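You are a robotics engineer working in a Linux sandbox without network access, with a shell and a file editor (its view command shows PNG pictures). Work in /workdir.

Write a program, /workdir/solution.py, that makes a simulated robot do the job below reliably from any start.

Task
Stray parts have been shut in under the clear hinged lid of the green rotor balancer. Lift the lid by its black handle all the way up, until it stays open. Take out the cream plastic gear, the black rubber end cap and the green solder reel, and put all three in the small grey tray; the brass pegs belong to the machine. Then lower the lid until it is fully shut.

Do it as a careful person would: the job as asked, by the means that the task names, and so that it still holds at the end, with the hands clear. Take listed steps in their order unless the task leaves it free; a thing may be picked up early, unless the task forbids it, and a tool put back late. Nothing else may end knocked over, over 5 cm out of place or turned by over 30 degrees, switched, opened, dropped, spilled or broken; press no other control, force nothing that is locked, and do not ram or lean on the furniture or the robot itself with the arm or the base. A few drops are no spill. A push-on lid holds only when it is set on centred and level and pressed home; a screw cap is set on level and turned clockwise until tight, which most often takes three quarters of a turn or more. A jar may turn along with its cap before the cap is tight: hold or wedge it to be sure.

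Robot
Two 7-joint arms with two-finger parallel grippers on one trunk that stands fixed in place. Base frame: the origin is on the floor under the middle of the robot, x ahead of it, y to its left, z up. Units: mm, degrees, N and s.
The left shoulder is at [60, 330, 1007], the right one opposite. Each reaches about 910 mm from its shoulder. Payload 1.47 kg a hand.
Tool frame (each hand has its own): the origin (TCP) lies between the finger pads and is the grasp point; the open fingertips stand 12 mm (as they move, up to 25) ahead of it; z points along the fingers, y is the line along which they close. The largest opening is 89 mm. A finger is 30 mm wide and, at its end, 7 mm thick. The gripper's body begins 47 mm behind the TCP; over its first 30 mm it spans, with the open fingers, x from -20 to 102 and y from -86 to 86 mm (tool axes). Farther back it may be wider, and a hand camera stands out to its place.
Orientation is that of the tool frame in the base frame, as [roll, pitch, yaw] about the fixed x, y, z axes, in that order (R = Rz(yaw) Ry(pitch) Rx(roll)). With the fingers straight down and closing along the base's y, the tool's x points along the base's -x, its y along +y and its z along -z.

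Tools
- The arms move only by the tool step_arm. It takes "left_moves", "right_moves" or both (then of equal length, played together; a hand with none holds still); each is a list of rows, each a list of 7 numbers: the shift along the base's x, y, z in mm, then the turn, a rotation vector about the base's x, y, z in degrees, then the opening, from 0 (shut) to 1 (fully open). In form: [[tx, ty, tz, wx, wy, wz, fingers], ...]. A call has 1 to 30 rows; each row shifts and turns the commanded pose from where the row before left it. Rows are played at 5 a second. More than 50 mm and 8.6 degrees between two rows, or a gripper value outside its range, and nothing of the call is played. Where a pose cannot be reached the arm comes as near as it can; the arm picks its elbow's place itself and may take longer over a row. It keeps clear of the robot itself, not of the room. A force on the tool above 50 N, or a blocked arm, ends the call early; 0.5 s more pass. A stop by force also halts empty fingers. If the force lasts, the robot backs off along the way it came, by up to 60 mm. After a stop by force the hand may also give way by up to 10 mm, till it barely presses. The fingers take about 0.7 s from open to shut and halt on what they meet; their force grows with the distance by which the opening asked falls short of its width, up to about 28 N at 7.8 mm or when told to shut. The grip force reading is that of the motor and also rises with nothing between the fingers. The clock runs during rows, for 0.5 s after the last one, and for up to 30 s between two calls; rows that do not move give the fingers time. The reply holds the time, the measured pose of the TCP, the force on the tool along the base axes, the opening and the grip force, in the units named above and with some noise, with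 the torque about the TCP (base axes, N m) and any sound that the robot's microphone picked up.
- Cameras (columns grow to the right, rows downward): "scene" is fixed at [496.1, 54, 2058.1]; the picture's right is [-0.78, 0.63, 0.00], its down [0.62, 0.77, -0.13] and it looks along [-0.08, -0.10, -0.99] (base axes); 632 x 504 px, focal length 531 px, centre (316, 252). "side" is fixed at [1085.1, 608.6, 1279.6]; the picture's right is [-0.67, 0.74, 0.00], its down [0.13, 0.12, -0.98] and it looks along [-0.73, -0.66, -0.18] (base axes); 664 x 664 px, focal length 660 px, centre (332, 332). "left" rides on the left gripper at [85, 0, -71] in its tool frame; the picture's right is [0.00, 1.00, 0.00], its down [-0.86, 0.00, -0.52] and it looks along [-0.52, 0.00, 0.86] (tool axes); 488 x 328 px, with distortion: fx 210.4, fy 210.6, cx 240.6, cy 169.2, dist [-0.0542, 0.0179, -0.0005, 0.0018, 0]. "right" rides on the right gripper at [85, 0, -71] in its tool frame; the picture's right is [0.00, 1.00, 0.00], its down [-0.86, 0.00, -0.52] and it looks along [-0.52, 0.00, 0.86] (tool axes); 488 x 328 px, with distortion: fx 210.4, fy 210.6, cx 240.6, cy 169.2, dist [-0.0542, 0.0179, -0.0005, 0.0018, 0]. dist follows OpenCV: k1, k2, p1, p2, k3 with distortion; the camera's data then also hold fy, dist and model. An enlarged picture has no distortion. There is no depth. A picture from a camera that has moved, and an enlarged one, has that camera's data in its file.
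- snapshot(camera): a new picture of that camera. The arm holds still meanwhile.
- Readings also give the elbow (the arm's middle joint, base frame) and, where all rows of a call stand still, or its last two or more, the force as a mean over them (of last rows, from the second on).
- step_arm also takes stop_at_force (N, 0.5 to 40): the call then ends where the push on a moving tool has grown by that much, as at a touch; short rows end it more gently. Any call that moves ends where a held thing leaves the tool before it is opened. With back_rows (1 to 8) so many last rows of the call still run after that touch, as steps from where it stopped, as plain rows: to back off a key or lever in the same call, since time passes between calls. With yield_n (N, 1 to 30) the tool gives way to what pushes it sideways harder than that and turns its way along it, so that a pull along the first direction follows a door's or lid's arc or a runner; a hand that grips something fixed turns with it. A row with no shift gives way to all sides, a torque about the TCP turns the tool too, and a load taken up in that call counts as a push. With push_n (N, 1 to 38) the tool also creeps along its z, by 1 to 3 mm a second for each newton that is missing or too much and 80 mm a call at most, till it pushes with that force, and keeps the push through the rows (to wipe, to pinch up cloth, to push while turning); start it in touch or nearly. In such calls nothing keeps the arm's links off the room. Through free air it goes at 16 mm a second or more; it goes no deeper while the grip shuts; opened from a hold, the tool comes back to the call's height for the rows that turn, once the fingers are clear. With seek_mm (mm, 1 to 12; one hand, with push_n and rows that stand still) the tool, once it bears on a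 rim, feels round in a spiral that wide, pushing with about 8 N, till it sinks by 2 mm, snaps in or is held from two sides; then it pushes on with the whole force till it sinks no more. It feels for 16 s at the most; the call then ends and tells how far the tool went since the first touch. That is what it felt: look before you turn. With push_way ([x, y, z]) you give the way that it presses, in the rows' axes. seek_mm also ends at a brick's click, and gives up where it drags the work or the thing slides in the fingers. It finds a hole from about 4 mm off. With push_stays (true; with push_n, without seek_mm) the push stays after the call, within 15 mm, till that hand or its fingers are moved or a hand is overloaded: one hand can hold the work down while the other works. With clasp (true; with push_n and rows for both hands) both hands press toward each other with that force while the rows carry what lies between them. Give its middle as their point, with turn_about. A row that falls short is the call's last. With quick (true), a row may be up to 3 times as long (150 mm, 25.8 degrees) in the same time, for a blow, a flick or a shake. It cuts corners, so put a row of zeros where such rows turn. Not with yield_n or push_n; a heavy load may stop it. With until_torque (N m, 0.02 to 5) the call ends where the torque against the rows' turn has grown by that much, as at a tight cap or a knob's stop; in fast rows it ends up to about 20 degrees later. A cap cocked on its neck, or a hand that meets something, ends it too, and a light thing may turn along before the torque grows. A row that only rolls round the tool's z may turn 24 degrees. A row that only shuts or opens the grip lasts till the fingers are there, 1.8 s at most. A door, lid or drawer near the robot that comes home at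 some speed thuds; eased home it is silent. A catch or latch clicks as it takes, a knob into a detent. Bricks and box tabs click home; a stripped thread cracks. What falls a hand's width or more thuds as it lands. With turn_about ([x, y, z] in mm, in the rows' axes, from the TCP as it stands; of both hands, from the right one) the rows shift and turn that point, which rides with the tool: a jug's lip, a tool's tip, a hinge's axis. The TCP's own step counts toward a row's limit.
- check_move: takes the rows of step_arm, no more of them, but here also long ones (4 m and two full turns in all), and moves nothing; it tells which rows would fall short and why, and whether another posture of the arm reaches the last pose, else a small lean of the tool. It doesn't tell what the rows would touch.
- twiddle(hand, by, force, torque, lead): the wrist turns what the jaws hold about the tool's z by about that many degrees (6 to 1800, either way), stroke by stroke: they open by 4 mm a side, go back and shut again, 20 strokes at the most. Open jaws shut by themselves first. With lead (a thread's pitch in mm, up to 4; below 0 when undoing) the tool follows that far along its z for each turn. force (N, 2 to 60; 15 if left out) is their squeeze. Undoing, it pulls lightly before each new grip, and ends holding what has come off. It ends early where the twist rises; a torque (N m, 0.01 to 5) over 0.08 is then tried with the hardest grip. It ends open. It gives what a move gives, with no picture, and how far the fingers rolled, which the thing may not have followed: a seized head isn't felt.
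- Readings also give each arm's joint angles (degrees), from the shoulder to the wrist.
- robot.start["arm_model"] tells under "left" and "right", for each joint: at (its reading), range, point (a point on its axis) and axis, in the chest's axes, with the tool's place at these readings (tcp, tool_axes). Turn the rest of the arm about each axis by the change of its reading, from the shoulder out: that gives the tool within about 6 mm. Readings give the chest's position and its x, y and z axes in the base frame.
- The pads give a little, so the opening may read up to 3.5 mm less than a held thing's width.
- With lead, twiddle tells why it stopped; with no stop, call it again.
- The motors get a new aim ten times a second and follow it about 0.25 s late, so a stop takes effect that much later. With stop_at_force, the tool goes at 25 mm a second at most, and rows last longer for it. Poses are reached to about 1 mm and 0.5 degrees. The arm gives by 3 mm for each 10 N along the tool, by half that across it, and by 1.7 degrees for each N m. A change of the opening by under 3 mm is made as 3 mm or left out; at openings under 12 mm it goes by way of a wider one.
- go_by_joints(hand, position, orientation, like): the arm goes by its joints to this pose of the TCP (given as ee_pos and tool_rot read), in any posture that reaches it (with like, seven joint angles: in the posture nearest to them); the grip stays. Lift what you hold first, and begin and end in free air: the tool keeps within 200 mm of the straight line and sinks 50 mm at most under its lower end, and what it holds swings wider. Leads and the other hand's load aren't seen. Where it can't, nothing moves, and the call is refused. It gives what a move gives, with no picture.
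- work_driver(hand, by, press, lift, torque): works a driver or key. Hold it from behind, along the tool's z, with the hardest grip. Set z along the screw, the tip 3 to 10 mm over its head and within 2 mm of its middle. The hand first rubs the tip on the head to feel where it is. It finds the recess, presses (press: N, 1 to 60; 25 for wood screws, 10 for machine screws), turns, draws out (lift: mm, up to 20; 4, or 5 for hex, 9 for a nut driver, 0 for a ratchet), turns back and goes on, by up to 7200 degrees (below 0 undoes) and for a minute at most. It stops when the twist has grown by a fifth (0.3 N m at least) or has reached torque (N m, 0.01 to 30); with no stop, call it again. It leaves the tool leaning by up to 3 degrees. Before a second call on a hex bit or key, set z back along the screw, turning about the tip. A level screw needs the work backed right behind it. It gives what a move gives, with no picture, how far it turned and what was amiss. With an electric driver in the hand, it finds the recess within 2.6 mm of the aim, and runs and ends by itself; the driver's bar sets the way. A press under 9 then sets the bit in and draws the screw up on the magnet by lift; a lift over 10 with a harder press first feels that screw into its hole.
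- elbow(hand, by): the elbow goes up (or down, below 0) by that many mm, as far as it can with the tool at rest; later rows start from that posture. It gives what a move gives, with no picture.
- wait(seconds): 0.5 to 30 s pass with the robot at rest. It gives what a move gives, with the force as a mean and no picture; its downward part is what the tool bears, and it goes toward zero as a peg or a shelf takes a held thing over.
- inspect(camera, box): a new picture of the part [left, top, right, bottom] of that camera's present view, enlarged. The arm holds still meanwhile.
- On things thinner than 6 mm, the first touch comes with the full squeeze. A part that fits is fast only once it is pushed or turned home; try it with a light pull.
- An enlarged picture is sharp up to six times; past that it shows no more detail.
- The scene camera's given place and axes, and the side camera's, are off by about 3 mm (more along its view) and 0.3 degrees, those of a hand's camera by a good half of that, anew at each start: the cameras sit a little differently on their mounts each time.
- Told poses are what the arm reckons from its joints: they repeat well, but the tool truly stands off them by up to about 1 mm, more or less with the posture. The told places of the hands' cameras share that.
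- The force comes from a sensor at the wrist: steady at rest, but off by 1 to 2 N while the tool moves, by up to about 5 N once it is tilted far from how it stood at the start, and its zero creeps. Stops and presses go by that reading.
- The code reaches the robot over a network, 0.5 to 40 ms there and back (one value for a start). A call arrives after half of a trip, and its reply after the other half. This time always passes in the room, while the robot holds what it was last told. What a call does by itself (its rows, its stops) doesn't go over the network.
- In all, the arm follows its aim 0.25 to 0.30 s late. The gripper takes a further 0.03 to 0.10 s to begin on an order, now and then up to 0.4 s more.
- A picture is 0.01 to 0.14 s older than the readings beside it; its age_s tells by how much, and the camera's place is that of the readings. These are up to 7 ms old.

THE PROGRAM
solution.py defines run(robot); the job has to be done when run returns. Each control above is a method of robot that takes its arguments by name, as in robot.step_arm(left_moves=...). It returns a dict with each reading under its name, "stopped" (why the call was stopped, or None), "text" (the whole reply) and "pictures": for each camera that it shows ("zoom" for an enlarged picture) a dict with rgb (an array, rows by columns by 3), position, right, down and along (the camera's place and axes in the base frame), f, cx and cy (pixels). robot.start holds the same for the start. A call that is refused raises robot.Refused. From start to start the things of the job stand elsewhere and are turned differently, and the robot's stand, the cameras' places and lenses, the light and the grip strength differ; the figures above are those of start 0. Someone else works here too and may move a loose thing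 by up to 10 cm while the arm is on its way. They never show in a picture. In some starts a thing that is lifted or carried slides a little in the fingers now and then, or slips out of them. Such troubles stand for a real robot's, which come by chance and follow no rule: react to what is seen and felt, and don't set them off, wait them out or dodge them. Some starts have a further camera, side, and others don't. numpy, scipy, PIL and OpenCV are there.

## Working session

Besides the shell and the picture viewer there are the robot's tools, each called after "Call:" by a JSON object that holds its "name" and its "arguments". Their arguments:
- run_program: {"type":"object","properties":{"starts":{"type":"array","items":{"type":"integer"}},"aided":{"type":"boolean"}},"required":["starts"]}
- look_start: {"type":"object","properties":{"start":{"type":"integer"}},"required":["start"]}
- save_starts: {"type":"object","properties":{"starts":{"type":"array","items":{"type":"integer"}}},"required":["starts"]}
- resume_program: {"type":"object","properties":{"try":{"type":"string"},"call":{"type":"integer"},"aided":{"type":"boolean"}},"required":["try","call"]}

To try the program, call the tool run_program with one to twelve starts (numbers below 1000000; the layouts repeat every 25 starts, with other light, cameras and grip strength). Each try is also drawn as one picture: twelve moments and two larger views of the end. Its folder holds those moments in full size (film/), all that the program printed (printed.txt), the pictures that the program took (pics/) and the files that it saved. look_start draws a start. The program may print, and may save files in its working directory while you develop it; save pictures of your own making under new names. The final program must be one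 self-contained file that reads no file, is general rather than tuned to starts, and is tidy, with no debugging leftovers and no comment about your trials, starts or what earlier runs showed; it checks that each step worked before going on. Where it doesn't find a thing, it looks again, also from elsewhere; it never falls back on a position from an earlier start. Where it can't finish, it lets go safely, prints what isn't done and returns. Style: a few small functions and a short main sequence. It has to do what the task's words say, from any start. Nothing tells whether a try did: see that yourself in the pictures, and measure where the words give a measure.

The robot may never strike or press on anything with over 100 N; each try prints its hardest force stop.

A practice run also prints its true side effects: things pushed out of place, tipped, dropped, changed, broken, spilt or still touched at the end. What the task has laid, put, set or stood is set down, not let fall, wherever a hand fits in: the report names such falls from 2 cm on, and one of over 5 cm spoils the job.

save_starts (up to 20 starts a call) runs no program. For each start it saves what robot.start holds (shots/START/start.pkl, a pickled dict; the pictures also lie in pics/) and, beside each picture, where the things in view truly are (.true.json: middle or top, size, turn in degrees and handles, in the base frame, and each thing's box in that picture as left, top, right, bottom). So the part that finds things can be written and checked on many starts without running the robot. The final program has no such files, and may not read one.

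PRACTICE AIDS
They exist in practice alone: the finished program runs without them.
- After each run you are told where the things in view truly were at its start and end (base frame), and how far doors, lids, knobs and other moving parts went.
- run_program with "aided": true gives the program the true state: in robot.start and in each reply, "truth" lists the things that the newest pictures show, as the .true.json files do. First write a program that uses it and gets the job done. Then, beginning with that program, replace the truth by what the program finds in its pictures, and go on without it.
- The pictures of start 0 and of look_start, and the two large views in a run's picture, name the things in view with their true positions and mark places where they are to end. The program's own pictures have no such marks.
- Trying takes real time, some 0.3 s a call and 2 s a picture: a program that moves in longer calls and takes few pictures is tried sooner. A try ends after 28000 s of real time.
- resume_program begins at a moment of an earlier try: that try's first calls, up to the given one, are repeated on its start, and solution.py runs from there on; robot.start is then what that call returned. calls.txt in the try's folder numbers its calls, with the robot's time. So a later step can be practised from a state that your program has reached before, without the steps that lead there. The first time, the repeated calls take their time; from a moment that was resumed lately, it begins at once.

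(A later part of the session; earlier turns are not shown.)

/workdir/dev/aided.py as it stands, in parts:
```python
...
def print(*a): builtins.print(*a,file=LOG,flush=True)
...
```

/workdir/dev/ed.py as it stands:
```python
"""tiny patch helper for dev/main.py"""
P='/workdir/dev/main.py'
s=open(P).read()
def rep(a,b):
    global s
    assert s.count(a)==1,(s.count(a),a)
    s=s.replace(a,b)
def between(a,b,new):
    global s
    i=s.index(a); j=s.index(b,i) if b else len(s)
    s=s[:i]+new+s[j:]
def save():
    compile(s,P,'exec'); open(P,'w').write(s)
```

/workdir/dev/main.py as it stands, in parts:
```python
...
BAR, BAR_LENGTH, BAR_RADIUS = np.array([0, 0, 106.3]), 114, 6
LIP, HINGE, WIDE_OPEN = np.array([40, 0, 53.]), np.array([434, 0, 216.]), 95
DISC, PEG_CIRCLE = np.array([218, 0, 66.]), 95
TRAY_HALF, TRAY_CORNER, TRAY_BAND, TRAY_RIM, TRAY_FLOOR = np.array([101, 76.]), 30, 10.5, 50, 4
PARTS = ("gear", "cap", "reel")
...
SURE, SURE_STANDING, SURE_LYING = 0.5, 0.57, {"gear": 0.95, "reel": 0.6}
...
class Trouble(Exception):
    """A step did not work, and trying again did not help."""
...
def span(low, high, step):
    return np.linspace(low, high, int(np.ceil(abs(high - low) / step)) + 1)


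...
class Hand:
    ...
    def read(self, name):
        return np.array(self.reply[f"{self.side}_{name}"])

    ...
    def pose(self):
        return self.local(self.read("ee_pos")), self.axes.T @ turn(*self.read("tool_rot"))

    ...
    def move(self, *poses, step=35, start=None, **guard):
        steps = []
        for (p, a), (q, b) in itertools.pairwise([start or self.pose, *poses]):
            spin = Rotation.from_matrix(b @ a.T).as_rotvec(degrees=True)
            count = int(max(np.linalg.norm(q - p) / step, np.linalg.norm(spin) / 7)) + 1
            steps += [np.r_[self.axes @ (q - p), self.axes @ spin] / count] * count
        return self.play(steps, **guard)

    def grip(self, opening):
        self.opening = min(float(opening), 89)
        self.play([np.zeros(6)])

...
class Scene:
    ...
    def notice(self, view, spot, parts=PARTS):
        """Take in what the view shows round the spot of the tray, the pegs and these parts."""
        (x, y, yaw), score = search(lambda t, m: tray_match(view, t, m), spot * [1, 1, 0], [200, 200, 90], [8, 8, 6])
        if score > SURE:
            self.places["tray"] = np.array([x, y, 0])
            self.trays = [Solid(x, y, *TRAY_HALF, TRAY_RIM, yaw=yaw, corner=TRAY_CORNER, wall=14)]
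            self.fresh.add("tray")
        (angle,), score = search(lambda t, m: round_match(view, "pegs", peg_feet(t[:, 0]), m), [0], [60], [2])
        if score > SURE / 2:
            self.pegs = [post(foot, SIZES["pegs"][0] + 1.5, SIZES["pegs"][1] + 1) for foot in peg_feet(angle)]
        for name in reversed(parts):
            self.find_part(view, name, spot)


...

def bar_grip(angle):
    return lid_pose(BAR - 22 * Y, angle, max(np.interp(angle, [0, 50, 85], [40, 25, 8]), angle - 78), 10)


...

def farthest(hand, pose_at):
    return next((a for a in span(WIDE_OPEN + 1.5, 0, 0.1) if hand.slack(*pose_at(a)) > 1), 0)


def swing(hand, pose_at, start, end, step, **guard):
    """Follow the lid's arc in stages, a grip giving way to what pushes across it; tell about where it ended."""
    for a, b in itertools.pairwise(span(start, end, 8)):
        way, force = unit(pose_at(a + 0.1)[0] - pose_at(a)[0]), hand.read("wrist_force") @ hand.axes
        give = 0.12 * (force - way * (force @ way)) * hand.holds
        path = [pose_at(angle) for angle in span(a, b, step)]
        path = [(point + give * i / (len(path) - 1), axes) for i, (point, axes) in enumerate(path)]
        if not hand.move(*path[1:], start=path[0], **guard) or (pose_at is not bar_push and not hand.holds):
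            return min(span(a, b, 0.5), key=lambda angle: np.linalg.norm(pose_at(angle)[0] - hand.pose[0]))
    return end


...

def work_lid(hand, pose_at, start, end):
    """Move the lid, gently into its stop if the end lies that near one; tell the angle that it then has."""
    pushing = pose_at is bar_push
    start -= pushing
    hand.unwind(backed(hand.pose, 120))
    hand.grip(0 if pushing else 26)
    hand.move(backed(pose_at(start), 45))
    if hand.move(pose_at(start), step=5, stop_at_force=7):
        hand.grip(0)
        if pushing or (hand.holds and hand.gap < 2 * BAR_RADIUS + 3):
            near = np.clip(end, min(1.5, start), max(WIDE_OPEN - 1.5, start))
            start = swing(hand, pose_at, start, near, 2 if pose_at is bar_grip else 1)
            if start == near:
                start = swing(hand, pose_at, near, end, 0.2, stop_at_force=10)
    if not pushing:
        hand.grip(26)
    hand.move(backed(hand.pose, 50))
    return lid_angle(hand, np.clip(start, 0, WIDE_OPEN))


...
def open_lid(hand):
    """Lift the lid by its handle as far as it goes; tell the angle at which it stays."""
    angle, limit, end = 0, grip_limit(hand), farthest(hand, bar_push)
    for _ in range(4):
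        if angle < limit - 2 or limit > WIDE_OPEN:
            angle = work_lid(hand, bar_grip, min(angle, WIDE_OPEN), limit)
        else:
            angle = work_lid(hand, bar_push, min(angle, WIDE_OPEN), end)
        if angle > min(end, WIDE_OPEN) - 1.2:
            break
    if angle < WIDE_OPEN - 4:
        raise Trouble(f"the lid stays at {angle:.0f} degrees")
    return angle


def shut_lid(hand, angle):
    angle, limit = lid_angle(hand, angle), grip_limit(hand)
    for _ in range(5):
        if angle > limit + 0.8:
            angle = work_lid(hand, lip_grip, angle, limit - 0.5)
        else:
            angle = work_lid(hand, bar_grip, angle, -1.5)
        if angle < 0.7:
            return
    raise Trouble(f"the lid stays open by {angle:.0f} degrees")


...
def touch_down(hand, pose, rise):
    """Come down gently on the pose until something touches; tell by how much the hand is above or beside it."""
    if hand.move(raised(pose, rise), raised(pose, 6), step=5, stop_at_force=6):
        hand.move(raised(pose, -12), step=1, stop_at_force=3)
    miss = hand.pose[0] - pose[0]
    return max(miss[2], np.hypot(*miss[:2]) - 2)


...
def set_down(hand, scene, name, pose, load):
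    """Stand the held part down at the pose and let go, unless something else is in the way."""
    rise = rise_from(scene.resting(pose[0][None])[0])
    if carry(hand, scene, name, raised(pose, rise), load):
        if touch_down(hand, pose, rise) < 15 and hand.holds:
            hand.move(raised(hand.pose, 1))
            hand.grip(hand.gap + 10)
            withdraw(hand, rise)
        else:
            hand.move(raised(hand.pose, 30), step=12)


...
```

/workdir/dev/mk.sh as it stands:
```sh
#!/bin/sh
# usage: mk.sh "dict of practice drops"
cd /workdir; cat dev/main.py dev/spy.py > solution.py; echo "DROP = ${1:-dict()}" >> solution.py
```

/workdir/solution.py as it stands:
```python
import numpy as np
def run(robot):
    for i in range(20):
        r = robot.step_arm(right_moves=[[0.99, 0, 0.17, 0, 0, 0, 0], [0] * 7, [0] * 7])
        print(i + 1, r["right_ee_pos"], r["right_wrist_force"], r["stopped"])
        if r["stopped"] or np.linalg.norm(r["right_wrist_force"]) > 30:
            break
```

```bash
cd /workdir/dev; python3 - <<'E'
from ed import *
rep('''def work_lid(hand, pose_at, start, end):
    """Move the lid, gently into its stop if the end lies that near one; tell the angle that it then has."""''',
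'''def work_lid(hand, pose_at, start, end, force):
    """Move the lid, and ease it into a stop with this force if the end lies near one; tell its angle then."""''')
rep('start = swing(hand, pose_at, near, end, 0.2, stop_at_force=10)','start = swing(hand, pose_at, near, end, 0.12, stop_at_force=force)')
rep('''    for _ in range(4):
        if angle < limit - 2''','''    for force in LID_FORCES:
        if angle < limit - 2''')
rep('min(angle, WIDE_OPEN), limit)','min(angle, WIDE_OPEN), limit, force)')
rep('min(angle, WIDE_OPEN), end)','min(angle, WIDE_OPEN), end, force)')
rep('''def shut_lid(hand, angle):
''','''def shut_lid(hand, angle):
    """Lower the lid by its handle, after drawing that within reach, until it is seen to be shut."""
''')
rep('''    for _ in range(5):
        if angle > limit + 0.8''','''    for force in LID_FORCES:
        if angle > limit + 0.8''')
rep('angle, limit - 0.5)','angle, limit - 0.5, force)')
rep('angle, -1.5)','angle, -1.5, force)')
rep('''LIP, HINGE, WIDE_OPEN = np.array([40, 0, 53.]), np.array([434, 0, 216.]), 95
''','''LIP, HINGE, WIDE_OPEN = np.array([40, 0, 53.]), np.array([434, 0, 216.]), 95
LID_FORCES = (10, 10, 10, 18, 26)  # N against the lid's stops, try after try
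''')
rep('touch_down(hand, pose, rise) < 15 and','touch_down(hand, pose, rise) < 25 and')
save()
E
python3 - <<'E'
import re
s=open('/workdir/dev/main.py').read()
print(max(len(l) for l in s.split('\n')), s.count('\n'))
E
sh mk.sh; python3 -c "import sys; sys.path.insert(0,'/workdir'); import os; os.chdir('/tmp'); import solution"
```

```text
118 803
```

Call:
{"name": "run_program", "arguments": {"starts": [113,104,111,133,139,126], "aided": true}}

```text
start 113: the program ran to its end; ended at 302 s after 175 calls; force stops 0; side effects: none; picture: runs/020_start113/film.png
truly, at the start (base frame, mm): rotor balancer guard middle [630.0, -130.0, 983.0], turned to -0.0 degrees (shut 0.0, open 95.0); nylon planet gear middle [725.0, -136.0, 872.0], turned -25.0 degrees; parts tray middle [497.0, 220.0, 825.0], turned 50.0 degrees; axle end cap middle [585.0, -132.0, 878.0], turned 26.0 degrees; solder reel middle [676.0, -53.0, 881.0], turned -85.0 degrees; rotor balancer power switch middle [528.0, -379.0, 870.0], turned to -0.0 degrees (shut 0.0, open 90.0); rotor balancer start button middle [533.0, -455.0, 870.0], slid to -0.0 (shut 0.0, open 4.0); gauss meter probe arm middle [717.0, 500.0, 1096.0], turned to 75.0 degrees (shut 0.0, open 75.0)
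truly, at the end (base frame, mm): rotor balancer guard middle [630.0, -130.0, 983.0], turned to -0.0 degrees (shut 0.0, open 95.0); nylon planet gear middle [538.0, 258.0, 810.0], turned -2.0 degrees; parts tray middle [497.0, 220.0, 825.0], turned 49.0 degrees; axle end cap middle [479.0, 252.0, 816.0], turned 135.0 degrees; solder reel middle [465.0, 183.0, 819.0], turned -57.0 degrees; rotor balancer power switch middle [528.0, -379.0, 870.0], turned to -0.0 degrees (shut 0.0, open 90.0); rotor balancer spindle middle [660.0, -130.0, 860.0], turned to -0.1 degrees (shut 0.0, open 360.0); rotor balancer start button middle [533.0, -455.0, 870.0], slid to -0.0 (shut 0.0, open 4.0); rotor bench rules drawer middle [523.0, -211.0, 686.0], slid to 0.0 (shut 0.0, open 332.0)
truly, parts that move: rotor balancer guard turns from 0 (shut) to 95 (open) degrees: -0 at the start, -0 to 95 on the way, -0 at the end; rotor balancer power switch turns from 0 (shut) to 90 (open) degrees: -0 at the start, -0 to -0 on the way, -0 at the end; rotor balancer start button slides from 0 (shut) to 4 (open) mm: -0 at the start, -0 to -0 on the way, -0 at the end; gauss meter probe arm turns from 0 (shut) to 75 (open) degrees: 75 at the start, 75 to 75 on the way, 75 at the end; rotor balancer spindle turns from 0 (shut) to 360 (open) degrees: -0 at the start, -0.1 to -0 on the way, -0.1 at the end; rotor bench rules drawer slides from 0 (shut) to 332 (open) mm: 0 at the start, 0 to 0 on the way, 0 at the end; rotor balancer stop button slides from 0 (shut) to 4 (open) mm: -0 at the start, -0 to -0 on the way, -0 at the end; gauss meter zero button slides from 0 (shut) to 4 (open) mm: -0 at the start, -0 to -0 on the way, -0 at the end
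Done.

start 104: the program ran to its end; ended at 335 s after 195 calls; force stops 0; side effects: none; picture: runs/020_start104/film.png
truly, at the start (base frame, mm): rotor balancer guard middle [630.0, -130.0, 983.0], turned to -0.0 degrees (shut 0.0, open 95.0); nylon planet gear middle [630.0, -47.0, 872.0], turned 53.0 degrees; parts tray middle [467.0, 170.0, 825.0], turned 91.0 degrees; axle end cap middle [700.0, -28.0, 878.0], turned 79.0 degrees; solder reel middle [741.0, -160.0, 881.0], turned 174.0 degrees; rotor balancer power switch middle [528.0, -379.0, 870.0], turned to -0.0 degrees (shut 0.0, open 90.0); rotor balancer start button middle [533.0, -455.0, 870.0], slid to -0.0 (shut 0.0, open 4.0); gauss meter probe arm middle [717.0, 500.0, 1096.0], turned to 75.0 degrees (shut 0.0, open 75.0)
truly, at the end (base frame, mm): rotor balancer guard middle [630.0, -130.0, 983.0], turned to -0.0 degrees (shut 0.0, open 95.0); nylon planet gear middle [478.0, 227.0, 810.0], turned 104.0 degrees; parts tray middle [467.0, 170.0, 825.0], turned 91.0 degrees; axle end cap middle [431.0, 206.0, 816.0], turned 54.0 degrees; solder reel middle [479.0, 159.0, 819.0], turned -150.0 degrees; rotor balancer power switch middle [528.0, -379.0, 870.0], turned to -0.0 degrees (shut 0.0, open 90.0); rotor balancer spindle middle [660.0, -130.0, 860.0], turned to -0.1 degrees (shut 0.0, open 360.0); rotor balancer start button middle [533.0, -455.0, 870.0], slid to -0.0 (shut 0.0, open 4.0); rotor bench rules drawer middle [523.0, -211.0, 686.0], slid to 0.0 (shut 0.0, open 332.0)
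truly, parts that move: rotor balancer guard turns from 0 (shut) to 95 (open) degrees: -0 at the start, -0 to 95 on the way, -0 at the end; rotor balancer power switch turns from 0 (shut) to 90 (open) degrees: -0 at the start, -0 to -0 on the way, -0 at the end; rotor balancer start button slides from 0 (shut) to 4 (open) mm: -0 at the start, -0 to -0 on the way, -0 at the end; gauss meter probe arm turns from 0 (shut) to 75 (open) degrees: 75 at the start, 75 to 75 on the way, 75 at the end; rotor balancer spindle turns from 0 (shut) to 360 (open) degrees: -0 at the start, -0.1 to -0 on the way, -0.1 at the end; rotor bench rules drawer slides from 0 (shut) to 332 (open) mm: 0 at the start, 0 to 0 on the way, 0 at the end; rotor balancer stop button slides from 0 (shut) to 4 (open) mm: -0 at the start, -0 to -0 on the way, -0 at the end; gauss meter zero button slides from 0 (shut) to 4 (open) mm: -0 at the start, -0 to -0 on the way, -0 at the end
Done.

start 111: the program ran to its end; ended at 356 s after 209 calls; force stops 0; side effects: none; picture: runs/020_start111/film.png
truly, at the start (base frame, mm): rotor balancer guard middle [580.0, -80.0, 983.0], turned to -0.0 degrees (shut 0.0, open 95.0); nylon planet gear middle [703.0, -99.0, 872.0], turned -112.0 degrees; parts tray middle [540.0, 231.0, 825.0], turned 23.0 degrees; axle end cap middle [611.0, -152.0, 878.0], turned 146.0 degrees; solder reel middle [531.0, -72.0, 881.0], turned 11.0 degrees; rotor balancer power switch middle [478.0, -329.0, 870.0], turned to -0.0 degrees (shut 0.0, open 90.0); rotor balancer start button middle [483.0, -405.0, 870.0], slid to -0.0 (shut 0.0, open 4.0); rotor balancer stop button middle [483.0, -476.0, 870.0], slid to -0.0 (shut 0.0, open 4.0);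 gauss meter probe arm middle [667.0, 550.0, 1096.0], turned to 75.0 degrees (shut 0.0, open 75.0)
truly, at the end (base frame, mm): rotor balancer guard middle [580.0, -80.0, 983.0], turned to -0.0 degrees (shut 0.0, open 95.0); nylon planet gear middle [584.0, 263.0, 810.0], turned -89.0 degrees; parts tray middle [540.0, 231.0, 825.0], turned 23.0 degrees; axle end cap middle [583.0, 216.0, 816.0], turned 156.0 degrees; solder reel middle [506.0, 216.0, 819.0], turned 6.0 degrees; rotor balancer power switch middle [478.0, -329.0, 870.0], turned to -0.0 degrees (shut 0.0, open 90.0); rotor balancer spindle middle [610.0, -80.0, 860.0], turned to -0.2 degrees (shut 0.0, open 360.0); rotor balancer start button middle [483.0, -405.0, 870.0], slid to -0.0 (shut 0.0, open 4.0); rotor bench rules drawer middle [473.0, -161.0, 686.0], slid to 0.0 (shut 0.0, open 332.0); magnetiser fire button middle [463.0, 761.0, 955.0], slid to -0.0 (shut 0.0, open 4.0)
truly, parts that move: rotor balancer guard turns from 0 (shut) to 95 (open) degrees: -0 at the start, -0 to 95 on the way, -0 at the end; rotor balancer power switch turns from 0 (shut) to 90 (open) degrees: -0 at the start, -0 to -0 on the way, -0 at the end; rotor balancer start button slides from 0 (shut) to 4 (open) mm: -0 at the start, -0 to -0 on the way, -0 at the end; rotor balancer stop button slides from 0 (shut) to 4 (open) mm: -0 at the start, -0 to -0 on the way, -0 at the end; gauss meter probe arm turns from 0 (shut) to 75 (open) degrees: 75 at the start, 75 to 75 on the way, 75 at the end; magnetiser fire button slides from 0 (shut) to 4 (open) mm: -0 at the start, -0 to -0 on the way, -0 at the end; rotor balancer spindle turns from 0 (shut) to 360 (open) degrees: -0 at the start, -0.2 to -0 on the way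, -0.2 at the end; rotor bench rules drawer slides from 0 (shut) to 332 (open) mm: 0 at the start, 0 to 0 on the way, 0 at the end
Done.

start 133: the program ran to its end; ended at 305 s after 176 calls; force stops 0; side effects: none; picture: runs/020_start133/film.png
truly, at the start (base frame, mm): rotor balancer guard middle [680.0, -130.0, 983.0], turned to -0.0 degrees (shut 0.0, open 95.0); nylon planet gear middle [692.0, -41.0, 872.0], turned 13.0 degrees; parts tray middle [535.0, 223.0, 825.0], turned 163.0 degrees; axle end cap middle [738.0, -219.0, 878.0], turned 110.0 degrees; solder reel middle [744.0, -139.0, 881.0], turned -69.0 degrees; rotor balancer power switch middle [578.0, -379.0, 870.0], turned to -0.0 degrees (shut 0.0, open 90.0)
truly, at the end (base frame, mm): rotor balancer guard middle [680.0, -130.0, 983.0], turned to -0.0 degrees (shut 0.0, open 95.0); nylon planet gear middle [484.0, 233.0, 810.0], turned -23.0 degrees; parts tray middle [535.0, 223.0, 825.0], turned 162.0 degrees; axle end cap middle [504.0, 271.0, 816.0], turned 173.0 degrees; solder reel middle [554.0, 217.0, 819.0], turned -34.0 degrees; rotor balancer power switch middle [578.0, -379.0, 870.0], turned to -0.0 degrees (shut 0.0, open 90.0); rotor balancer spindle middle [710.0, -130.0, 860.0], turned to -0.0 degrees (shut 0.0, open 360.0); rotor balancer start button middle [583.0, -455.0, 870.0], slid to -0.0 (shut 0.0, open 4.0); rotor bench rules drawer middle [573.0, -211.0, 686.0], slid to 0.0 (shut 0.0, open 332.0)
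truly, parts that move: rotor balancer guard turns from 0 (shut) to 95 (open) degrees: -0 at the start, -0 to 94.9 on the way, -0 at the end; rotor balancer power switch turns from 0 (shut) to 90 (open) degrees: -0 at the start, -0 to -0 on the way, -0 at the end; rotor balancer spindle turns from 0 (shut) to 360 (open) degrees: 0 at the start, -0.1 to 0 on the way, -0 at the end; rotor balancer start button slides from 0 (shut) to 4 (open) mm: -0 at the start, -0 to -0 on the way, -0 at the end; rotor bench rules drawer slides from 0 (shut) to 332 (open) mm: 0 at the start, 0 to 0 on the way, 0 at the end; rotor balancer stop button slides from 0 (shut) to 4 (open) mm: -0 at the start, -0 to -0 on the way, -0 at the end; gauss meter zero button slides from 0 (shut) to 4 (open) mm: -0 at the start, -0 to -0 on the way, -0 at the end; gauss meter power switch turns from 0 (shut) to 90 (open) degrees: -0 at the start, -0 to -0 on the way, -0 at the end
Done.

start 139: the program ran to its end; ended at 282 s after 159 calls; force stops 0; side effects: none; picture: runs/020_start139/film.png
truly, at the start (base frame, mm): rotor balancer guard middle [580.0, -180.0, 983.0], turned to -0.0 degrees (shut 0.0, open 95.0); nylon planet gear middle [564.0, -168.0, 872.0], turned -36.0 degrees; parts tray middle [549.0, 145.0, 825.0], turned 171.0 degrees; axle end cap middle [586.0, -81.0, 878.0], turned -4.0 degrees; solder reel middle [655.0, -236.0, 881.0], turned 95.0 degrees; gauss meter probe arm middle [667.0, 450.0, 1096.0], turned to 75.0 degrees (shut 0.0, open 75.0); rotor balancer power switch middle [478.0, -429.0, 870.0], turned to -0.0 degrees (shut 0.0, open 90.0); rotor balancer start button middle [483.0, -505.0, 870.0], slid to -0.0 (shut 0.0, open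 4.0)
truly, at the end (base frame, mm): rotor balancer guard middle [580.0, -180.0, 983.0], turned to -0.0 degrees (shut 0.0, open 95.0); nylon planet gear middle [496.0, 159.0, 810.0], turned -41.0 degrees; parts tray middle [549.0, 145.0, 825.0], turned 171.0 degrees; axle end cap middle [521.0, 124.0, 816.0], turned -75.0 degrees; solder reel middle [558.0, 161.0, 819.0], turned 131.0 degrees; rotor balancer power switch middle [478.0, -429.0, 870.0], turned to -0.0 degrees (shut 0.0, open 90.0); rotor balancer spindle middle [610.0, -180.0, 860.0], turned to 0.0 degrees (shut 0.0, open 360.0); rotor balancer start button middle [483.0, -505.0, 870.0], slid to -0.0 (shut 0.0, open 4.0); magnetiser fire button middle [463.0, 661.0, 955.0], slid to -0.0 (shut 0.0, open 4.0); rotor bench rules drawer middle [473.0, -261.0, 686.0], slid to 0.0 (shut 0.0, open 332.0); magnetiser charge button middle [463.0, 727.0, 955.0], slid to -0.0 (shut 0.0, open 4.0)
truly, parts that move: rotor balancer guard turns from 0 (shut) to 95 (open) degrees: -0 at the start, -0 to 95 on the way, -0 at the end; gauss meter probe arm turns from 0 (shut) to 75 (open) degrees: 75 at the start, 75 to 75 on the way, 75 at the end; rotor balancer power switch turns from 0 (shut) to 90 (open) degrees: -0 at the start, -0 to -0 on the way, -0 at the end; rotor balancer start button slides from 0 (shut) to 4 (open) mm: -0 at the start, -0 to -0 on the way, -0 at the end; magnetiser fire button slides from 0 (shut) to 4 (open) mm: -0 at the start, -0 to -0 on the way, -0 at the end; magnetiser charge button slides from 0 (shut) to 4 (open) mm: -0 at the start, -0 to -0 on the way, -0 at the end; rotor balancer spindle turns from 0 (shut) to 360 (open) degrees: -0 at the start, -0.1 to -0 on the way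, 0 at the end; rotor bench rules drawer slides from 0 (shut) to 332 (open) mm: 0 at the start, 0 to 0 on the way, 0 at the end
Done.

start 126: the program ran to its end; ended at 312 s after 182 calls; force stops 0; side effects: none; picture: runs/020_start126/film.png
truly, at the start (base frame, mm): rotor balancer guard middle [580.0, -30.0, 983.0], turned to -0.0 degrees (shut 0.0, open 95.0); nylon planet gear middle [513.0, -15.0, 872.0], turned 47.0 degrees; parts tray middle [590.0, 258.0, 826.0], turned -171.0 degrees; axle end cap middle [574.0, -97.0, 878.0], turned -116.0 degrees; solder reel middle [688.0, -59.0, 881.0], turned -34.0 degrees; rotor balancer start button middle [483.0, -355.0, 870.0], slid to -0.0 (shut 0.0, open 4.0); rotor balancer power switch middle [478.0, -279.0, 870.0], turned to -0.0 degrees (shut 0.0, open 90.0); rotor balancer stop button middle [483.0, -426.0, 870.0], slid to -0.0 (shut 0.0, open 4.0)
truly, at the end (base frame, mm): rotor balancer guard middle [580.0, -30.0, 983.0], turned to -0.0 degrees (shut 0.0, open 95.0); nylon planet gear middle [538.0, 256.0, 810.0], turned 31.0 degrees; parts tray middle [590.0, 258.0, 826.0], turned -171.0 degrees; axle end cap middle [582.0, 233.0, 817.0], turned -127.0 degrees; solder reel middle [600.0, 276.0, 820.0], turned -2.0 degrees; rotor balancer power switch middle [478.0, -279.0, 870.0], turned to -0.0 degrees (shut 0.0, open 90.0); rotor balancer spindle middle [610.0, -30.0, 860.0], turned to 0.1 degrees (shut 0.0, open 360.0); rotor balancer start button middle [483.0, -355.0, 870.0], slid to -0.0 (shut 0.0, open 4.0); rotor bench rules drawer middle [473.0, -111.0, 686.0], slid to 0.0 (shut 0.0, open 332.0)
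truly, parts that move: rotor balancer guard turns from 0 (shut) to 95 (open) degrees: -0 at the start, -0 to 95 on the way, -0 at the end; rotor balancer start button slides from 0 (shut) to 4 (open) mm: -0 at the start, -0 to -0 on the way, -0 at the end; rotor balancer power switch turns from 0 (shut) to 90 (open) degrees: -0 at the start, -0 to -0 on the way, -0 at the end; rotor balancer stop button slides from 0 (shut) to 4 (open) mm: -0 at the start, -0 to -0 on the way, -0 at the end; rotor balancer spindle turns from 0 (shut) to 360 (open) degrees: 0 at the start, 0 to 0.1 on the way, 0.1 at the end; rotor bench rules drawer slides from 0 (shut) to 332 (open) mm: 0 at the start, 0 to 0 on the way, 0 at the end; gauss meter zero button slides from 0 (shut) to 4 (open) mm: -0 at the start, -0 to -0 on the way, -0 at the end; gauss meter power switch turns from 0 (shut) to 90 (open) degrees: -0 at the start, -0 to -0 on the way, -0 at the end
Done.
```

```bash
cd /workdir; for r in runs/020_*; do echo "== $r"; grep -E "find_machine|lid_angle|^pick|^put|touch_down|!" $r/log.txt | sed -E 's/ #[0-9]+ t .* gap/ gap/; s/ q \[.*//; s/true .*hdg/hdg/; s/ F \[[^]]*\]//; s/lid_angle \[[^]]*\] ->/L/; s/touch_down \[[^]]*\] ->/td/; s/ gap (88|89)\.[0-9]//; s/ -> None//; s/find_machine \[\] -> origin//' | sed -E 's/^(td [-0-9.]+).*/\1/; s/^put.*/put/' | cut -c1-110 | tr '\n' ';' | tr -d "'[]"; echo; done
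```

```text
== runs/020_start104
 err -1.  -0.6 -0.1 yaw -0.24 lens 1.8 1.2 0.7;L 90.0 lid 90.1;L 95.2 lid 95.0;td -1.3;pick gear -> True hdg 24 gap 46.1;td 1.6;put;td -1.6;pick cap -> True hdg 24 gap 17.6;td -0.1;put;td -1.7;pick reel -> False hdg 16 gap 71.3;td -1.7;pick reel -> True hdg 16 gap 56.0;td -0.0;put;L 95.2 lid 95.0;L 89.7 lid 89.7;L 0.0 lid -0.0;
== runs/020_start111
 err -1.1 -1.9 -0.2 yaw 0.14 lens -1.7 -0.3 -0.6;L 90.5 lid 90.0;L 95.8 lid 95.0;td -1.2;pick gear -> True hdg 16 gap 47.6;td 0.2;put;td -1.3;pick cap -> True hdg 88 gap 18.5;td 0.1;put;td -1.5;pick reel -> True hdg 56 gap 55.2;td 0.1;put;L 95.9 lid 95.0;L 89.5 lid 89.0;L 89.6 lid 89.0;L 89.6 lid 89.1;L 0.0 lid -0.0;
== runs/020_start113
 err 0.5 0.2 0.1 yaw 0.01 lens -0.1  0.8  0. ;L 90.1 lid 90.1;L 95.5 lid 95.0;td -1.7;pick gear -> True hdg 24 gap 48.0;td -0.2;put;td -1.7;pick cap -> True hdg 24 gap 17.5;td -0.2;put;td -1.2;pick reel -> True hdg 24 gap 53.5;td -0.1;put;L 95.2 lid 95.0;L 89.7 lid 89.7;L -0.1 lid -0.0;
== runs/020_start126
 err  0.7 -1.1 -0.6 yaw 0.07 lens -1.2  1.  -0.5;L 89.2 lid 89.4;L 95.2 lid 95.0;td -1.1;pick gear -> True hdg 40 gap 47.7;td 1.0;put;td -2.0;pick cap -> True hdg 0 gap 18.1;td 2.8;put;td -1.0;pick reel -> True hdg 24 gap 55.5;td 4.9;put;L 95.2 lid 95.0;L 89.7 lid 89.8;L -0.1 lid -0.0;
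== runs/020_start133
 err  0.  -0.6  0.9 yaw -0.07 lens  0.6 -0.1  0.3;L 86.5 lid 87.0;L 94.6 lid 94.9;td -1.6;pick gear -> True hdg 24 gap 46.7;td -0.3;put;td -1.3;pick cap -> True hdg 8 gap 17.1;td -0.0;put;td -1.5;pick reel -> True hdg 16 gap 55.7;td -0.0;put;L 94.7 lid 94.9;L 86.5 lid 86.9;L -0.3 lid -0.0;
== runs/020_start139
 err -0.6 -1.1  0.1 yaw -0.07 lens -2.3 -1.7 -0.9;L 95.5 lid 95.0;td -1.3;pick gear -> True hdg 0 gap 47.2;td -0.4;put;td -0.4;pick cap -> True hdg 24 gap 18.1;td -0.2;put;td -0.7;pick reel -> True hdg 8 gap 55.9;td -0.2;put;L 95.4 lid 95.0;L 0.3 lid -0.0;
```

View /workdir/runs/020_start111/film.png

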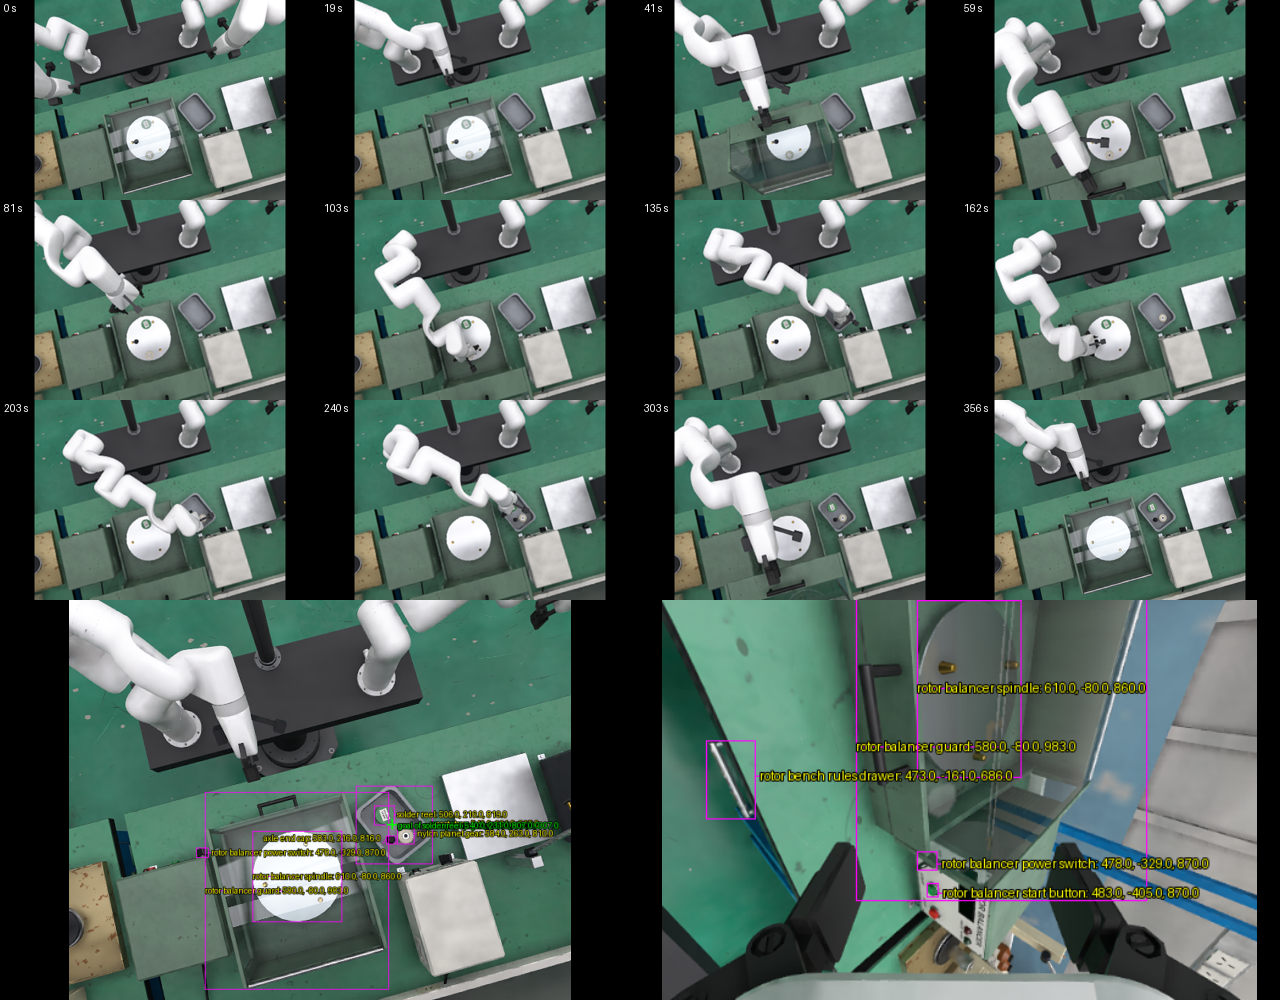

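```bash
cd /workdir; tail -16 runs/020_start111/log.txt | cut -c1-220; sed -n 160,196p runs/020_start111/calls.txt | tr '\n' ';'; echo; grep -E "swing|lid_angle" runs/020_start111/log.txt | head -4 | cut -c1-200; grep -n -B3 -A6 "pick \['reel'\] -> False" runs/020_start104/log.txt | cut -c1-170
```

```text
put ['reel'] -> None true (array([116., 298.,  19.]), 0) hdg 49 #149 t 268.4 p [112. 293.  90.] gap 65.2 q [51, 35, 0, 87, 0, 37, 1]
   pic 24 #153 at [112. 293.   4.] [0.76, -1.0, 0.99, 0.95, 0.99] tray [149. 310.   0.] err 3 gear [191. 342.   4.] err 3 cap [189. 295.   4.] err 4 reel [114. 296.   4.] err 3
lid_angle [95.8] -> 95.9 lid 95.0 F [-0.2 -0.1  0.3] #157 t 279.3 p [227. -22. 671.] gap 88.8 q [11, -2, 18, 76, -46, 39, -44]
swing ['lip_grip', 95.9, 89.5, 1] -> 89.5 lid 89.0 F [ 5.9  2.1 -0.6] #162 t 289.5 p [265. -21. 607.] gap 4.8 q [8, -2, 14, 89, -85, 23, -6]
swing ['lip_grip', 89.5, 89.5, 0.1] -> 89.5 lid 89.0 F [ 5.9  2.1 -0.6] #162 t 289.5 p [265. -21. 607.] gap 4.8 q [8, -2, 14, 89, -85, 23, -6]
   scores [0.93]
lid_angle [89.5] -> 89.5 lid 89.0 F [-0.4  0.2 -0.4] #167 t 294.0 p [222. -21. 669.] gap 88.8 q [16, -3, 13, 78, -48, 39, -42]
   scores [0.91]
lid_angle [89.5] -> 89.6 lid 89.0 F [ 0.1 -0.1 -0.5] #176 t 304.6 p [222. -23. 669.] gap 88.8 q [16, -3, 13, 78, -47, 39, -43]
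   scores [0.92]
lid_angle [89.6] -> 89.6 lid 89.1 F [-0.4  0.1 -0.4] #185 t 315.4 p [224. -22. 669.] gap 88.8 q [16, -3, 13, 78, -47, 39, -43]
swing ['bar_grip', 89.6, 1.5, 2] -> 1.5 lid 1.6 F [1.9 0.6 2.4] #201 t 344.2 p [-10. -21. 124.] gap 11.5 q [3, -35, 40, 163, -64, 14, 15]
swing ['bar_grip', 1.5, -1.5, 0.1] -> 0.0 lid -0.0 F [ 2.6 -0.1  2.3] #203 t 349.8 p [ -8. -22. 112.] gap 11.5 q [-2, -33, 44, 162, -68, 12, 19]
   scores [0.91]
lid_angle [0.0] -> 0.0 lid -0.0 F [-0.2  0.4 -0.7] #208 t 354.4 p [-76. -22. 171.] gap 88.8 q [35, -49, 26, 168, -39, 34, -4]
   scores [0.72]
160 285.3 s step_arm;161 287.1 s step_arm;162 289.5 s step_arm;163 291.2 s step_arm;164 292.6 s step_arm;165 294.0 s step_arm;166 294.0 s snapshot;167 294.1 s inspect;168 295.7 s step_arm;169 297.1 s step_arm;170 299.7 s step_arm;171 300.7 s wait;172 301.9 s step_arm;173 303.3 s step_arm;174 304.6 s step_arm;175 304.7 s snapshot;176 304.7 s inspect;177 306.3 s step_arm;178 307.7 s step_arm;179 310.5 s step_arm;180 311.6 s wait;181 312.7 s step_arm;182 314.1 s step_arm;183 315.4 s step_arm;184 315.5 s snapshot;185 315.5 s inspect;186 317.1 s step_arm;187 318.5 s step_arm;188 321.5 s step_arm;189 323.0 s step_arm;190 324.8 s step_arm;191 326.6 s step_arm;192 328.3 s step_arm;193 330.1 s step_arm;194 331.9 s step_arm;195 333.6 s step_arm;196 335.4 s step_arm;
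swing ['bar_grip', 0, 90.0, 2] -> 90.0 lid 90.0 F [-6.5 -0.6 -6.3] #32 t 48.0 p [309. -21. 654.] gap 11.5 q [27, 13, -3, 60, -42, 38, -49]
swing ['bar_grip', 90.0, 90, 0.1] -> 90 lid 90.0 F [-6.5 -0.6 -6.3] #32 t 48.0 p [309. -21. 654.] gap 11.5 q [27, 13, -3, 60, -42, 38, -49]
lid_angle [] -> 90.5 lid 90.0 F [-0.1 -0.1 -0.4] #37 t 52.5 p [227. -21. 671.] gap 88.8 q [30, -2, -1, 76, -48, 40, -43]
swing ['bar_push', 89.5, 93.5, 1] -> 93.5 lid 93.0 F [-6.7 -0.5  0. ] #42 t 61.9 p [314. -40. 655.] gap 0.0 q [27, 8, -13, 78, -29, 5, -60]
37-   pic 17 #116 at [299. -29.  66.] [0.06, -1.0, 1.0, 0.17, 0.13] reel [299. -29.  66.] err 2
38-   unwind 117 [33, 25, -23] -> [21, 23, -9, 92, 6, 45, -5] []
39-touch_down [35] -> -1.7 #121 t 209.8 p [296. -30.  89.] gap 70.7 q [20, 36, -7, 88, 7, 37, -6]
40:pick ['reel'] -> False true (array([242.,  18.,  81.]), 0) hdg 16 #125 t 215.8 p [295. -30. 130.] gap 71.3 q [20, 33, -8, 85, 6, 43, -6]
41-   pic 18 #129 at [299. -29.  66.] [0.01, 0.96, 0.99, 0.37, 0.18] reel [241.  17.  66.] err 1
42-   pic 19 #132 at [ 24. 300.   0.] [0.9, -1.0, 0.25, 0.12, 0.96, 1.0] tray [ 24. 300.   0.] err 1 gear [ 35. 358.   4.] err 1 cap [-12. 335.   4.] err 2
43-   pic 20 #135 at [241.  17.  66.] [0.06, -0.0, 0.99, 0.27, 0.27] reel [241.  16.  66.] err 2
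44-touch_down [35] -> -1.7 #139 t 240.1 p [237.  16.  88.] gap 70.7 q [20, 27, -1, 101, -2, 32, 5]
45-pick ['reel'] -> True true (array([242.,  18.,  81.]), 0) hdg 16 #141 t 243.2 p [237.  16.  95.] gap 56.0 q [20, 27, -1, 100, -2, 33, 5]
46-   pic 21 #145 at [ 24. 300.   0.] [0.82, -1.0, 0.92, 1.0] tray [ 24. 300.   0.] err 2 gear [ 35. 357.   4.] err 1 cap [-11. 335.   4.] err 2
```

```bash
cd /workdir/dev; python3 - <<'E'
from ed import *
rep('''def swing(hand''','''def arc_angle(hand, pose_at):
    """The angle of the lid that goes with the hand's place."""
    return min(span(0, WIDE_OPEN, 0.2), key=lambda angle: np.linalg.norm(pose_at(angle)[0] - hand.pose[0]))


def swing(hand''')
rep('''            return min(span(a, b, 0.5), key=lambda angle: np.linalg.norm(pose_at(angle)[0] - hand.pose[0]))''','''            return arc_angle(hand, pose_at)''')
rep('''        if score > SURE:
            return angle
    raise Trouble("the lid's handle has gone''','''        if score > SURE:
            return np.clip(angle, 0, WIDE_OPEN)
    raise Trouble("the lid's handle has gone''')
rep('''    if hand.move(pose_at(start), step=5, stop_at_force=7):
        hand.grip(0)
''','''    hand.move(pose_at(start), step=5, stop_at_force=7)
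    if np.linalg.norm(hand.pose[0] - pose_at(start)[0]) < 12:
        start = arc_angle(hand, pose_at)
        hand.grip(0)
''')
rep('min(angle, WIDE_OPEN), limit, force)','angle, limit, force)')
rep('min(angle, WIDE_OPEN), end, force)','angle, end, force)')
rep('angle, limit - 0.5, force)','angle, limit - 6, force)')
rep('if angle > limit + 0.8:','if angle > limit:')
rep('''def farthest(hand, pose_at):
''','''def farthest(hand, pose_at):
    """The widest angle of the lid at which the arm reaches this pose."""
''')
rep('''def bar_grip(angle):
''','''def bar_grip(angle):
    """The grip on the handle, which turns in the jaws as the lid rises."""
''')
save()
E
sh mk.sh; python3 -c "import sys; sys.path.insert(0,'/workdir'); import os; os.chdir('/tmp'); import solution"
```

```text
(no output)
```

Call:
{"name": "run_program", "arguments": {"starts": [111,134,135,130], "aided": true}}

```text
start 111: the program ran to its end; ended at 324 s after 189 calls; force stops 0; side effects: none; picture: runs/021_start111/film.png
truly, at the start (base frame, mm): rotor balancer guard middle [580.0, -80.0, 983.0], turned to -0.0 degrees (shut 0.0, open 95.0); nylon planet gear middle [703.0, -99.0, 872.0], turned -112.0 degrees; parts tray middle [540.0, 231.0, 825.0], turned 23.0 degrees; axle end cap middle [611.0, -152.0, 878.0], turned 146.0 degrees; solder reel middle [531.0, -72.0, 881.0], turned 11.0 degrees; rotor balancer power switch middle [478.0, -329.0, 870.0], turned to -0.0 degrees (shut 0.0, open 90.0); rotor balancer start button middle [483.0, -405.0, 870.0], slid to -0.0 (shut 0.0, open 4.0); rotor balancer stop button middle [483.0, -476.0, 870.0], slid to -0.0 (shut 0.0, open 4.0); gauss meter probe arm middle [667.0, 550.0, 1096.0], turned to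 75.0 degrees (shut 0.0, open 75.0)
truly, at the end (base frame, mm): rotor balancer guard middle [580.0, -80.0, 983.0], turned to -0.0 degrees (shut 0.0, open 95.0); nylon planet gear middle [586.0, 264.0, 810.0], turned -88.0 degrees; parts tray middle [540.0, 231.0, 825.0], turned 23.0 degrees; axle end cap middle [585.0, 214.0, 816.0], turned 156.0 degrees; solder reel middle [500.0, 213.0, 819.0], turned 6.0 degrees; rotor balancer power switch middle [478.0, -329.0, 870.0], turned to -0.0 degrees (shut 0.0, open 90.0); rotor balancer spindle middle [610.0, -80.0, 860.0], turned to -0.2 degrees (shut 0.0, open 360.0); rotor balancer start button middle [483.0, -405.0, 870.0], slid to -0.0 (shut 0.0, open 4.0); rotor bench rules drawer middle [473.0, -161.0, 686.0], slid to 0.0 (shut 0.0, open 332.0); magnetiser fire button middle [463.0, 761.0, 955.0], slid to -0.0 (shut 0.0, open 4.0)
truly, parts that move: rotor balancer guard turns from 0 (shut) to 95 (open) degrees: -0 at the start, -0 to 95 on the way, -0 at the end; rotor balancer power switch turns from 0 (shut) to 90 (open) degrees: -0 at the start, -0 to -0 on the way, -0 at the end; rotor balancer start button slides from 0 (shut) to 4 (open) mm: -0 at the start, -0 to -0 on the way, -0 at the end; rotor balancer stop button slides from 0 (shut) to 4 (open) mm: -0 at the start, -0 to -0 on the way, -0 at the end; gauss meter probe arm turns from 0 (shut) to 75 (open) degrees: 75 at the start, 75 to 75 on the way, 75 at the end; magnetiser fire button slides from 0 (shut) to 4 (open) mm: -0 at the start, -0 to -0 on the way, -0 at the end; rotor balancer spindle turns from 0 (shut) to 360 (open) degrees: -0 at the start, -0.2 to -0 on the way, -0.2 at the end; rotor bench rules drawer slides from 0 (shut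) to 332 (open) mm: 0 at the start, 0 to 0 on the way, 0 at the end
Done.

start 134: the program ran to its end; ended at 295 s after 171 calls; force stops 0; side effects: none; picture: runs/021_start134/film.png
truly, at the start (base frame, mm): rotor balancer guard middle [680.0, -180.0, 983.0], turned to -0.0 degrees (shut 0.0, open 95.0); nylon planet gear middle [668.0, -258.0, 872.0], turned -165.0 degrees; parts tray middle [517.0, 183.0, 825.0], turned -44.0 degrees; axle end cap middle [737.0, -277.0, 878.0], turned 29.0 degrees; solder reel middle [682.0, -105.0, 881.0], turned -27.0 degrees; rotor balancer power switch middle [578.0, -429.0, 870.0], turned to -0.0 degrees (shut 0.0, open 90.0)
truly, at the end (base frame, mm): rotor balancer guard middle [680.0, -180.0, 983.0], turned to -0.0 degrees (shut 0.0, open 95.0); nylon planet gear middle [486.0, 230.0, 810.0], turned -52.0 degrees; parts tray middle [517.0, 183.0, 825.0], turned -44.0 degrees; axle end cap middle [462.0, 189.0, 816.0], turned 78.0 degrees; solder reel middle [521.0, 163.0, 819.0], turned -1.0 degrees; rotor balancer power switch middle [578.0, -429.0, 870.0], turned to -0.0 degrees (shut 0.0, open 90.0); rotor balancer spindle middle [710.0, -180.0, 860.0], turned to 0.3 degrees (shut 0.0, open 360.0); rotor balancer start button middle [583.0, -505.0, 870.0], slid to -0.0 (shut 0.0, open 4.0); rotor bench rules drawer middle [573.0, -261.0, 686.0], slid to 0.0 (shut 0.0, open 332.0)
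truly, parts that move: rotor balancer guard turns from 0 (shut) to 95 (open) degrees: -0 at the start, -0 to 95 on the way, -0 at the end; rotor balancer power switch turns from 0 (shut) to 90 (open) degrees: -0 at the start, -0 to -0 on the way, -0 at the end; rotor balancer spindle turns from 0 (shut) to 360 (open) degrees: 0 at the start, 0 to 0.3 on the way, 0.3 at the end; rotor balancer start button slides from 0 (shut) to 4 (open) mm: -0 at the start, -0 to -0 on the way, -0 at the end; rotor bench rules drawer slides from 0 (shut) to 332 (open) mm: 0 at the start, 0 to 0 on the way, 0 at the end; rotor balancer stop button slides from 0 (shut) to 4 (open) mm: -0 at the start, -0 to -0 on the way, -0 at the end; gauss meter zero button slides from 0 (shut) to 4 (open) mm: -0 at the start, -0 to -0 on the way, -0 at the end; gauss meter power switch turns from 0 (shut) to 90 (open) degrees: -0 at the start, -0 to -0 on the way, -0 at the end
Done.

start 135: the program ran to its end; ended at 298 s after 172 calls; force stops 0; side effects: none; picture: runs/021_start135/film.png
truly, at the start (base frame, mm): rotor balancer guard middle [680.0, -180.0, 983.0], turned to -0.0 degrees (shut 0.0, open 95.0); nylon planet gear middle [608.0, -169.0, 872.0], turned -170.0 degrees; parts tray middle [512.0, 193.0, 825.0], turned -174.0 degrees; axle end cap middle [772.0, -142.0, 878.0], turned -56.0 degrees; solder reel middle [719.0, -231.0, 881.0], turned -8.0 degrees; rotor balancer power switch middle [578.0, -429.0, 870.0], turned to -0.0 degrees (shut 0.0, open 90.0)
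truly, at the end (base frame, mm): rotor balancer guard middle [680.0, -180.0, 983.0], turned to -0.0 degrees (shut 0.0, open 95.0); nylon planet gear middle [565.0, 213.0, 810.0], turned -180.0 degrees; parts tray middle [512.0, 193.0, 825.0], turned -174.0 degrees; axle end cap middle [558.0, 168.0, 816.0], turned 21.0 degrees; solder reel middle [482.0, 184.0, 819.0], turned 13.0 degrees; rotor balancer power switch middle [578.0, -429.0, 870.0], turned to -0.0 degrees (shut 0.0, open 90.0); rotor balancer spindle middle [710.0, -180.0, 860.0], turned to 0.0 degrees (shut 0.0, open 360.0); rotor balancer start button middle [583.0, -505.0, 870.0], slid to -0.0 (shut 0.0, open 4.0); rotor bench rules drawer middle [573.0, -261.0, 686.0], slid to 0.0 (shut 0.0, open 332.0)
truly, parts that move: rotor balancer guard turns from 0 (shut) to 95 (open) degrees: -0 at the start, -0 to 95 on the way, -0 at the end; rotor balancer power switch turns from 0 (shut) to 90 (open) degrees: -0 at the start, -0 to -0 on the way, -0 at the end; rotor balancer spindle turns from 0 (shut) to 360 (open) degrees: -0 at the start, -0 to -0 on the way, 0 at the end; rotor balancer start button slides from 0 (shut) to 4 (open) mm: -0 at the start, -0 to -0 on the way, -0 at the end; rotor bench rules drawer slides from 0 (shut) to 332 (open) mm: 0 at the start, 0 to 0 on the way, 0 at the end; rotor balancer stop button slides from 0 (shut) to 4 (open) mm: -0 at the start, -0 to -0 on the way, -0 at the end; gauss meter zero button slides from 0 (shut) to 4 (open) mm: -0 at the start, -0 to -0 on the way, -0 at the end; gauss meter power switch turns from 0 (shut) to 90 (open) degrees: -0 at the start, -0 to -0 on the way, -0 at the end
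Done.

start 130: the program ran to its end; ended at 293 s after 176 calls; force stops 0; side effects: none; picture: runs/021_start130/film.png
truly, at the start (base frame, mm): rotor balancer guard middle [630.0, -30.0, 983.0], turned to -0.0 degrees (shut 0.0, open 95.0); nylon planet gear middle [575.0, -29.0, 872.0], turned -42.0 degrees; parts tray middle [526.0, 277.0, 825.0], turned -175.0 degrees; axle end cap middle [665.0, -68.0, 878.0], turned -151.0 degrees; solder reel middle [703.0, 14.0, 881.0], turned -8.0 degrees; rotor balancer power switch middle [528.0, -279.0, 870.0], turned to -0.0 degrees (shut 0.0, open 90.0); rotor balancer start button middle [533.0, -355.0, 870.0], slid to -0.0 (shut 0.0, open 4.0); rotor balancer stop button middle [533.0, -426.0, 870.0], slid to -0.0 (shut 0.0, open 4.0)
truly, at the end (base frame, mm): rotor balancer guard middle [630.0, -30.0, 983.0], turned to -0.0 degrees (shut 0.0, open 95.0); nylon planet gear middle [473.0, 277.0, 810.0], turned -70.0 degrees; parts tray middle [526.0, 277.0, 825.0], turned -175.0 degrees; axle end cap middle [512.0, 299.0, 816.0], turned -132.0 degrees; solder reel middle [546.0, 254.0, 819.0], turned 48.0 degrees; rotor balancer power switch middle [528.0, -279.0, 870.0], turned to -0.0 degrees (shut 0.0, open 90.0); rotor balancer spindle middle [660.0, -30.0, 860.0], turned to 0.1 degrees (shut 0.0, open 360.0); rotor balancer start button middle [533.0, -355.0, 870.0], slid to -0.0 (shut 0.0, open 4.0); rotor bench rules drawer middle [523.0, -111.0, 686.0], slid to 0.0 (shut 0.0, open 332.0)
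truly, parts that move: rotor balancer guard turns from 0 (shut) to 95 (open) degrees: -0 at the start, -0 to 95 on the way, -0 at the end; rotor balancer power switch turns from 0 (shut) to 90 (open) degrees: -0 at the start, -0 to -0 on the way, -0 at the end; rotor balancer start button slides from 0 (shut) to 4 (open) mm: -0 at the start, -0 to -0 on the way, -0 at the end; rotor balancer stop button slides from 0 (shut) to 4 (open) mm: -0 at the start, -0 to -0 on the way, -0 at the end; rotor balancer spindle turns from 0 (shut) to 360 (open) degrees: 0 at the start, 0 to 0.1 on the way, 0.1 at the end; rotor bench rules drawer slides from 0 (shut) to 332 (open) mm: 0 at the start, 0 to 0 on the way, 0 at the end; gauss meter zero button slides from 0 (shut) to 4 (open) mm: -0 at the start, -0 to -0 on the way, -0 at the end; gauss meter power switch turns from 0 (shut) to 90 (open) degrees: -0 at the start, -0 to -0 on the way, -0 at the end
Done.
```

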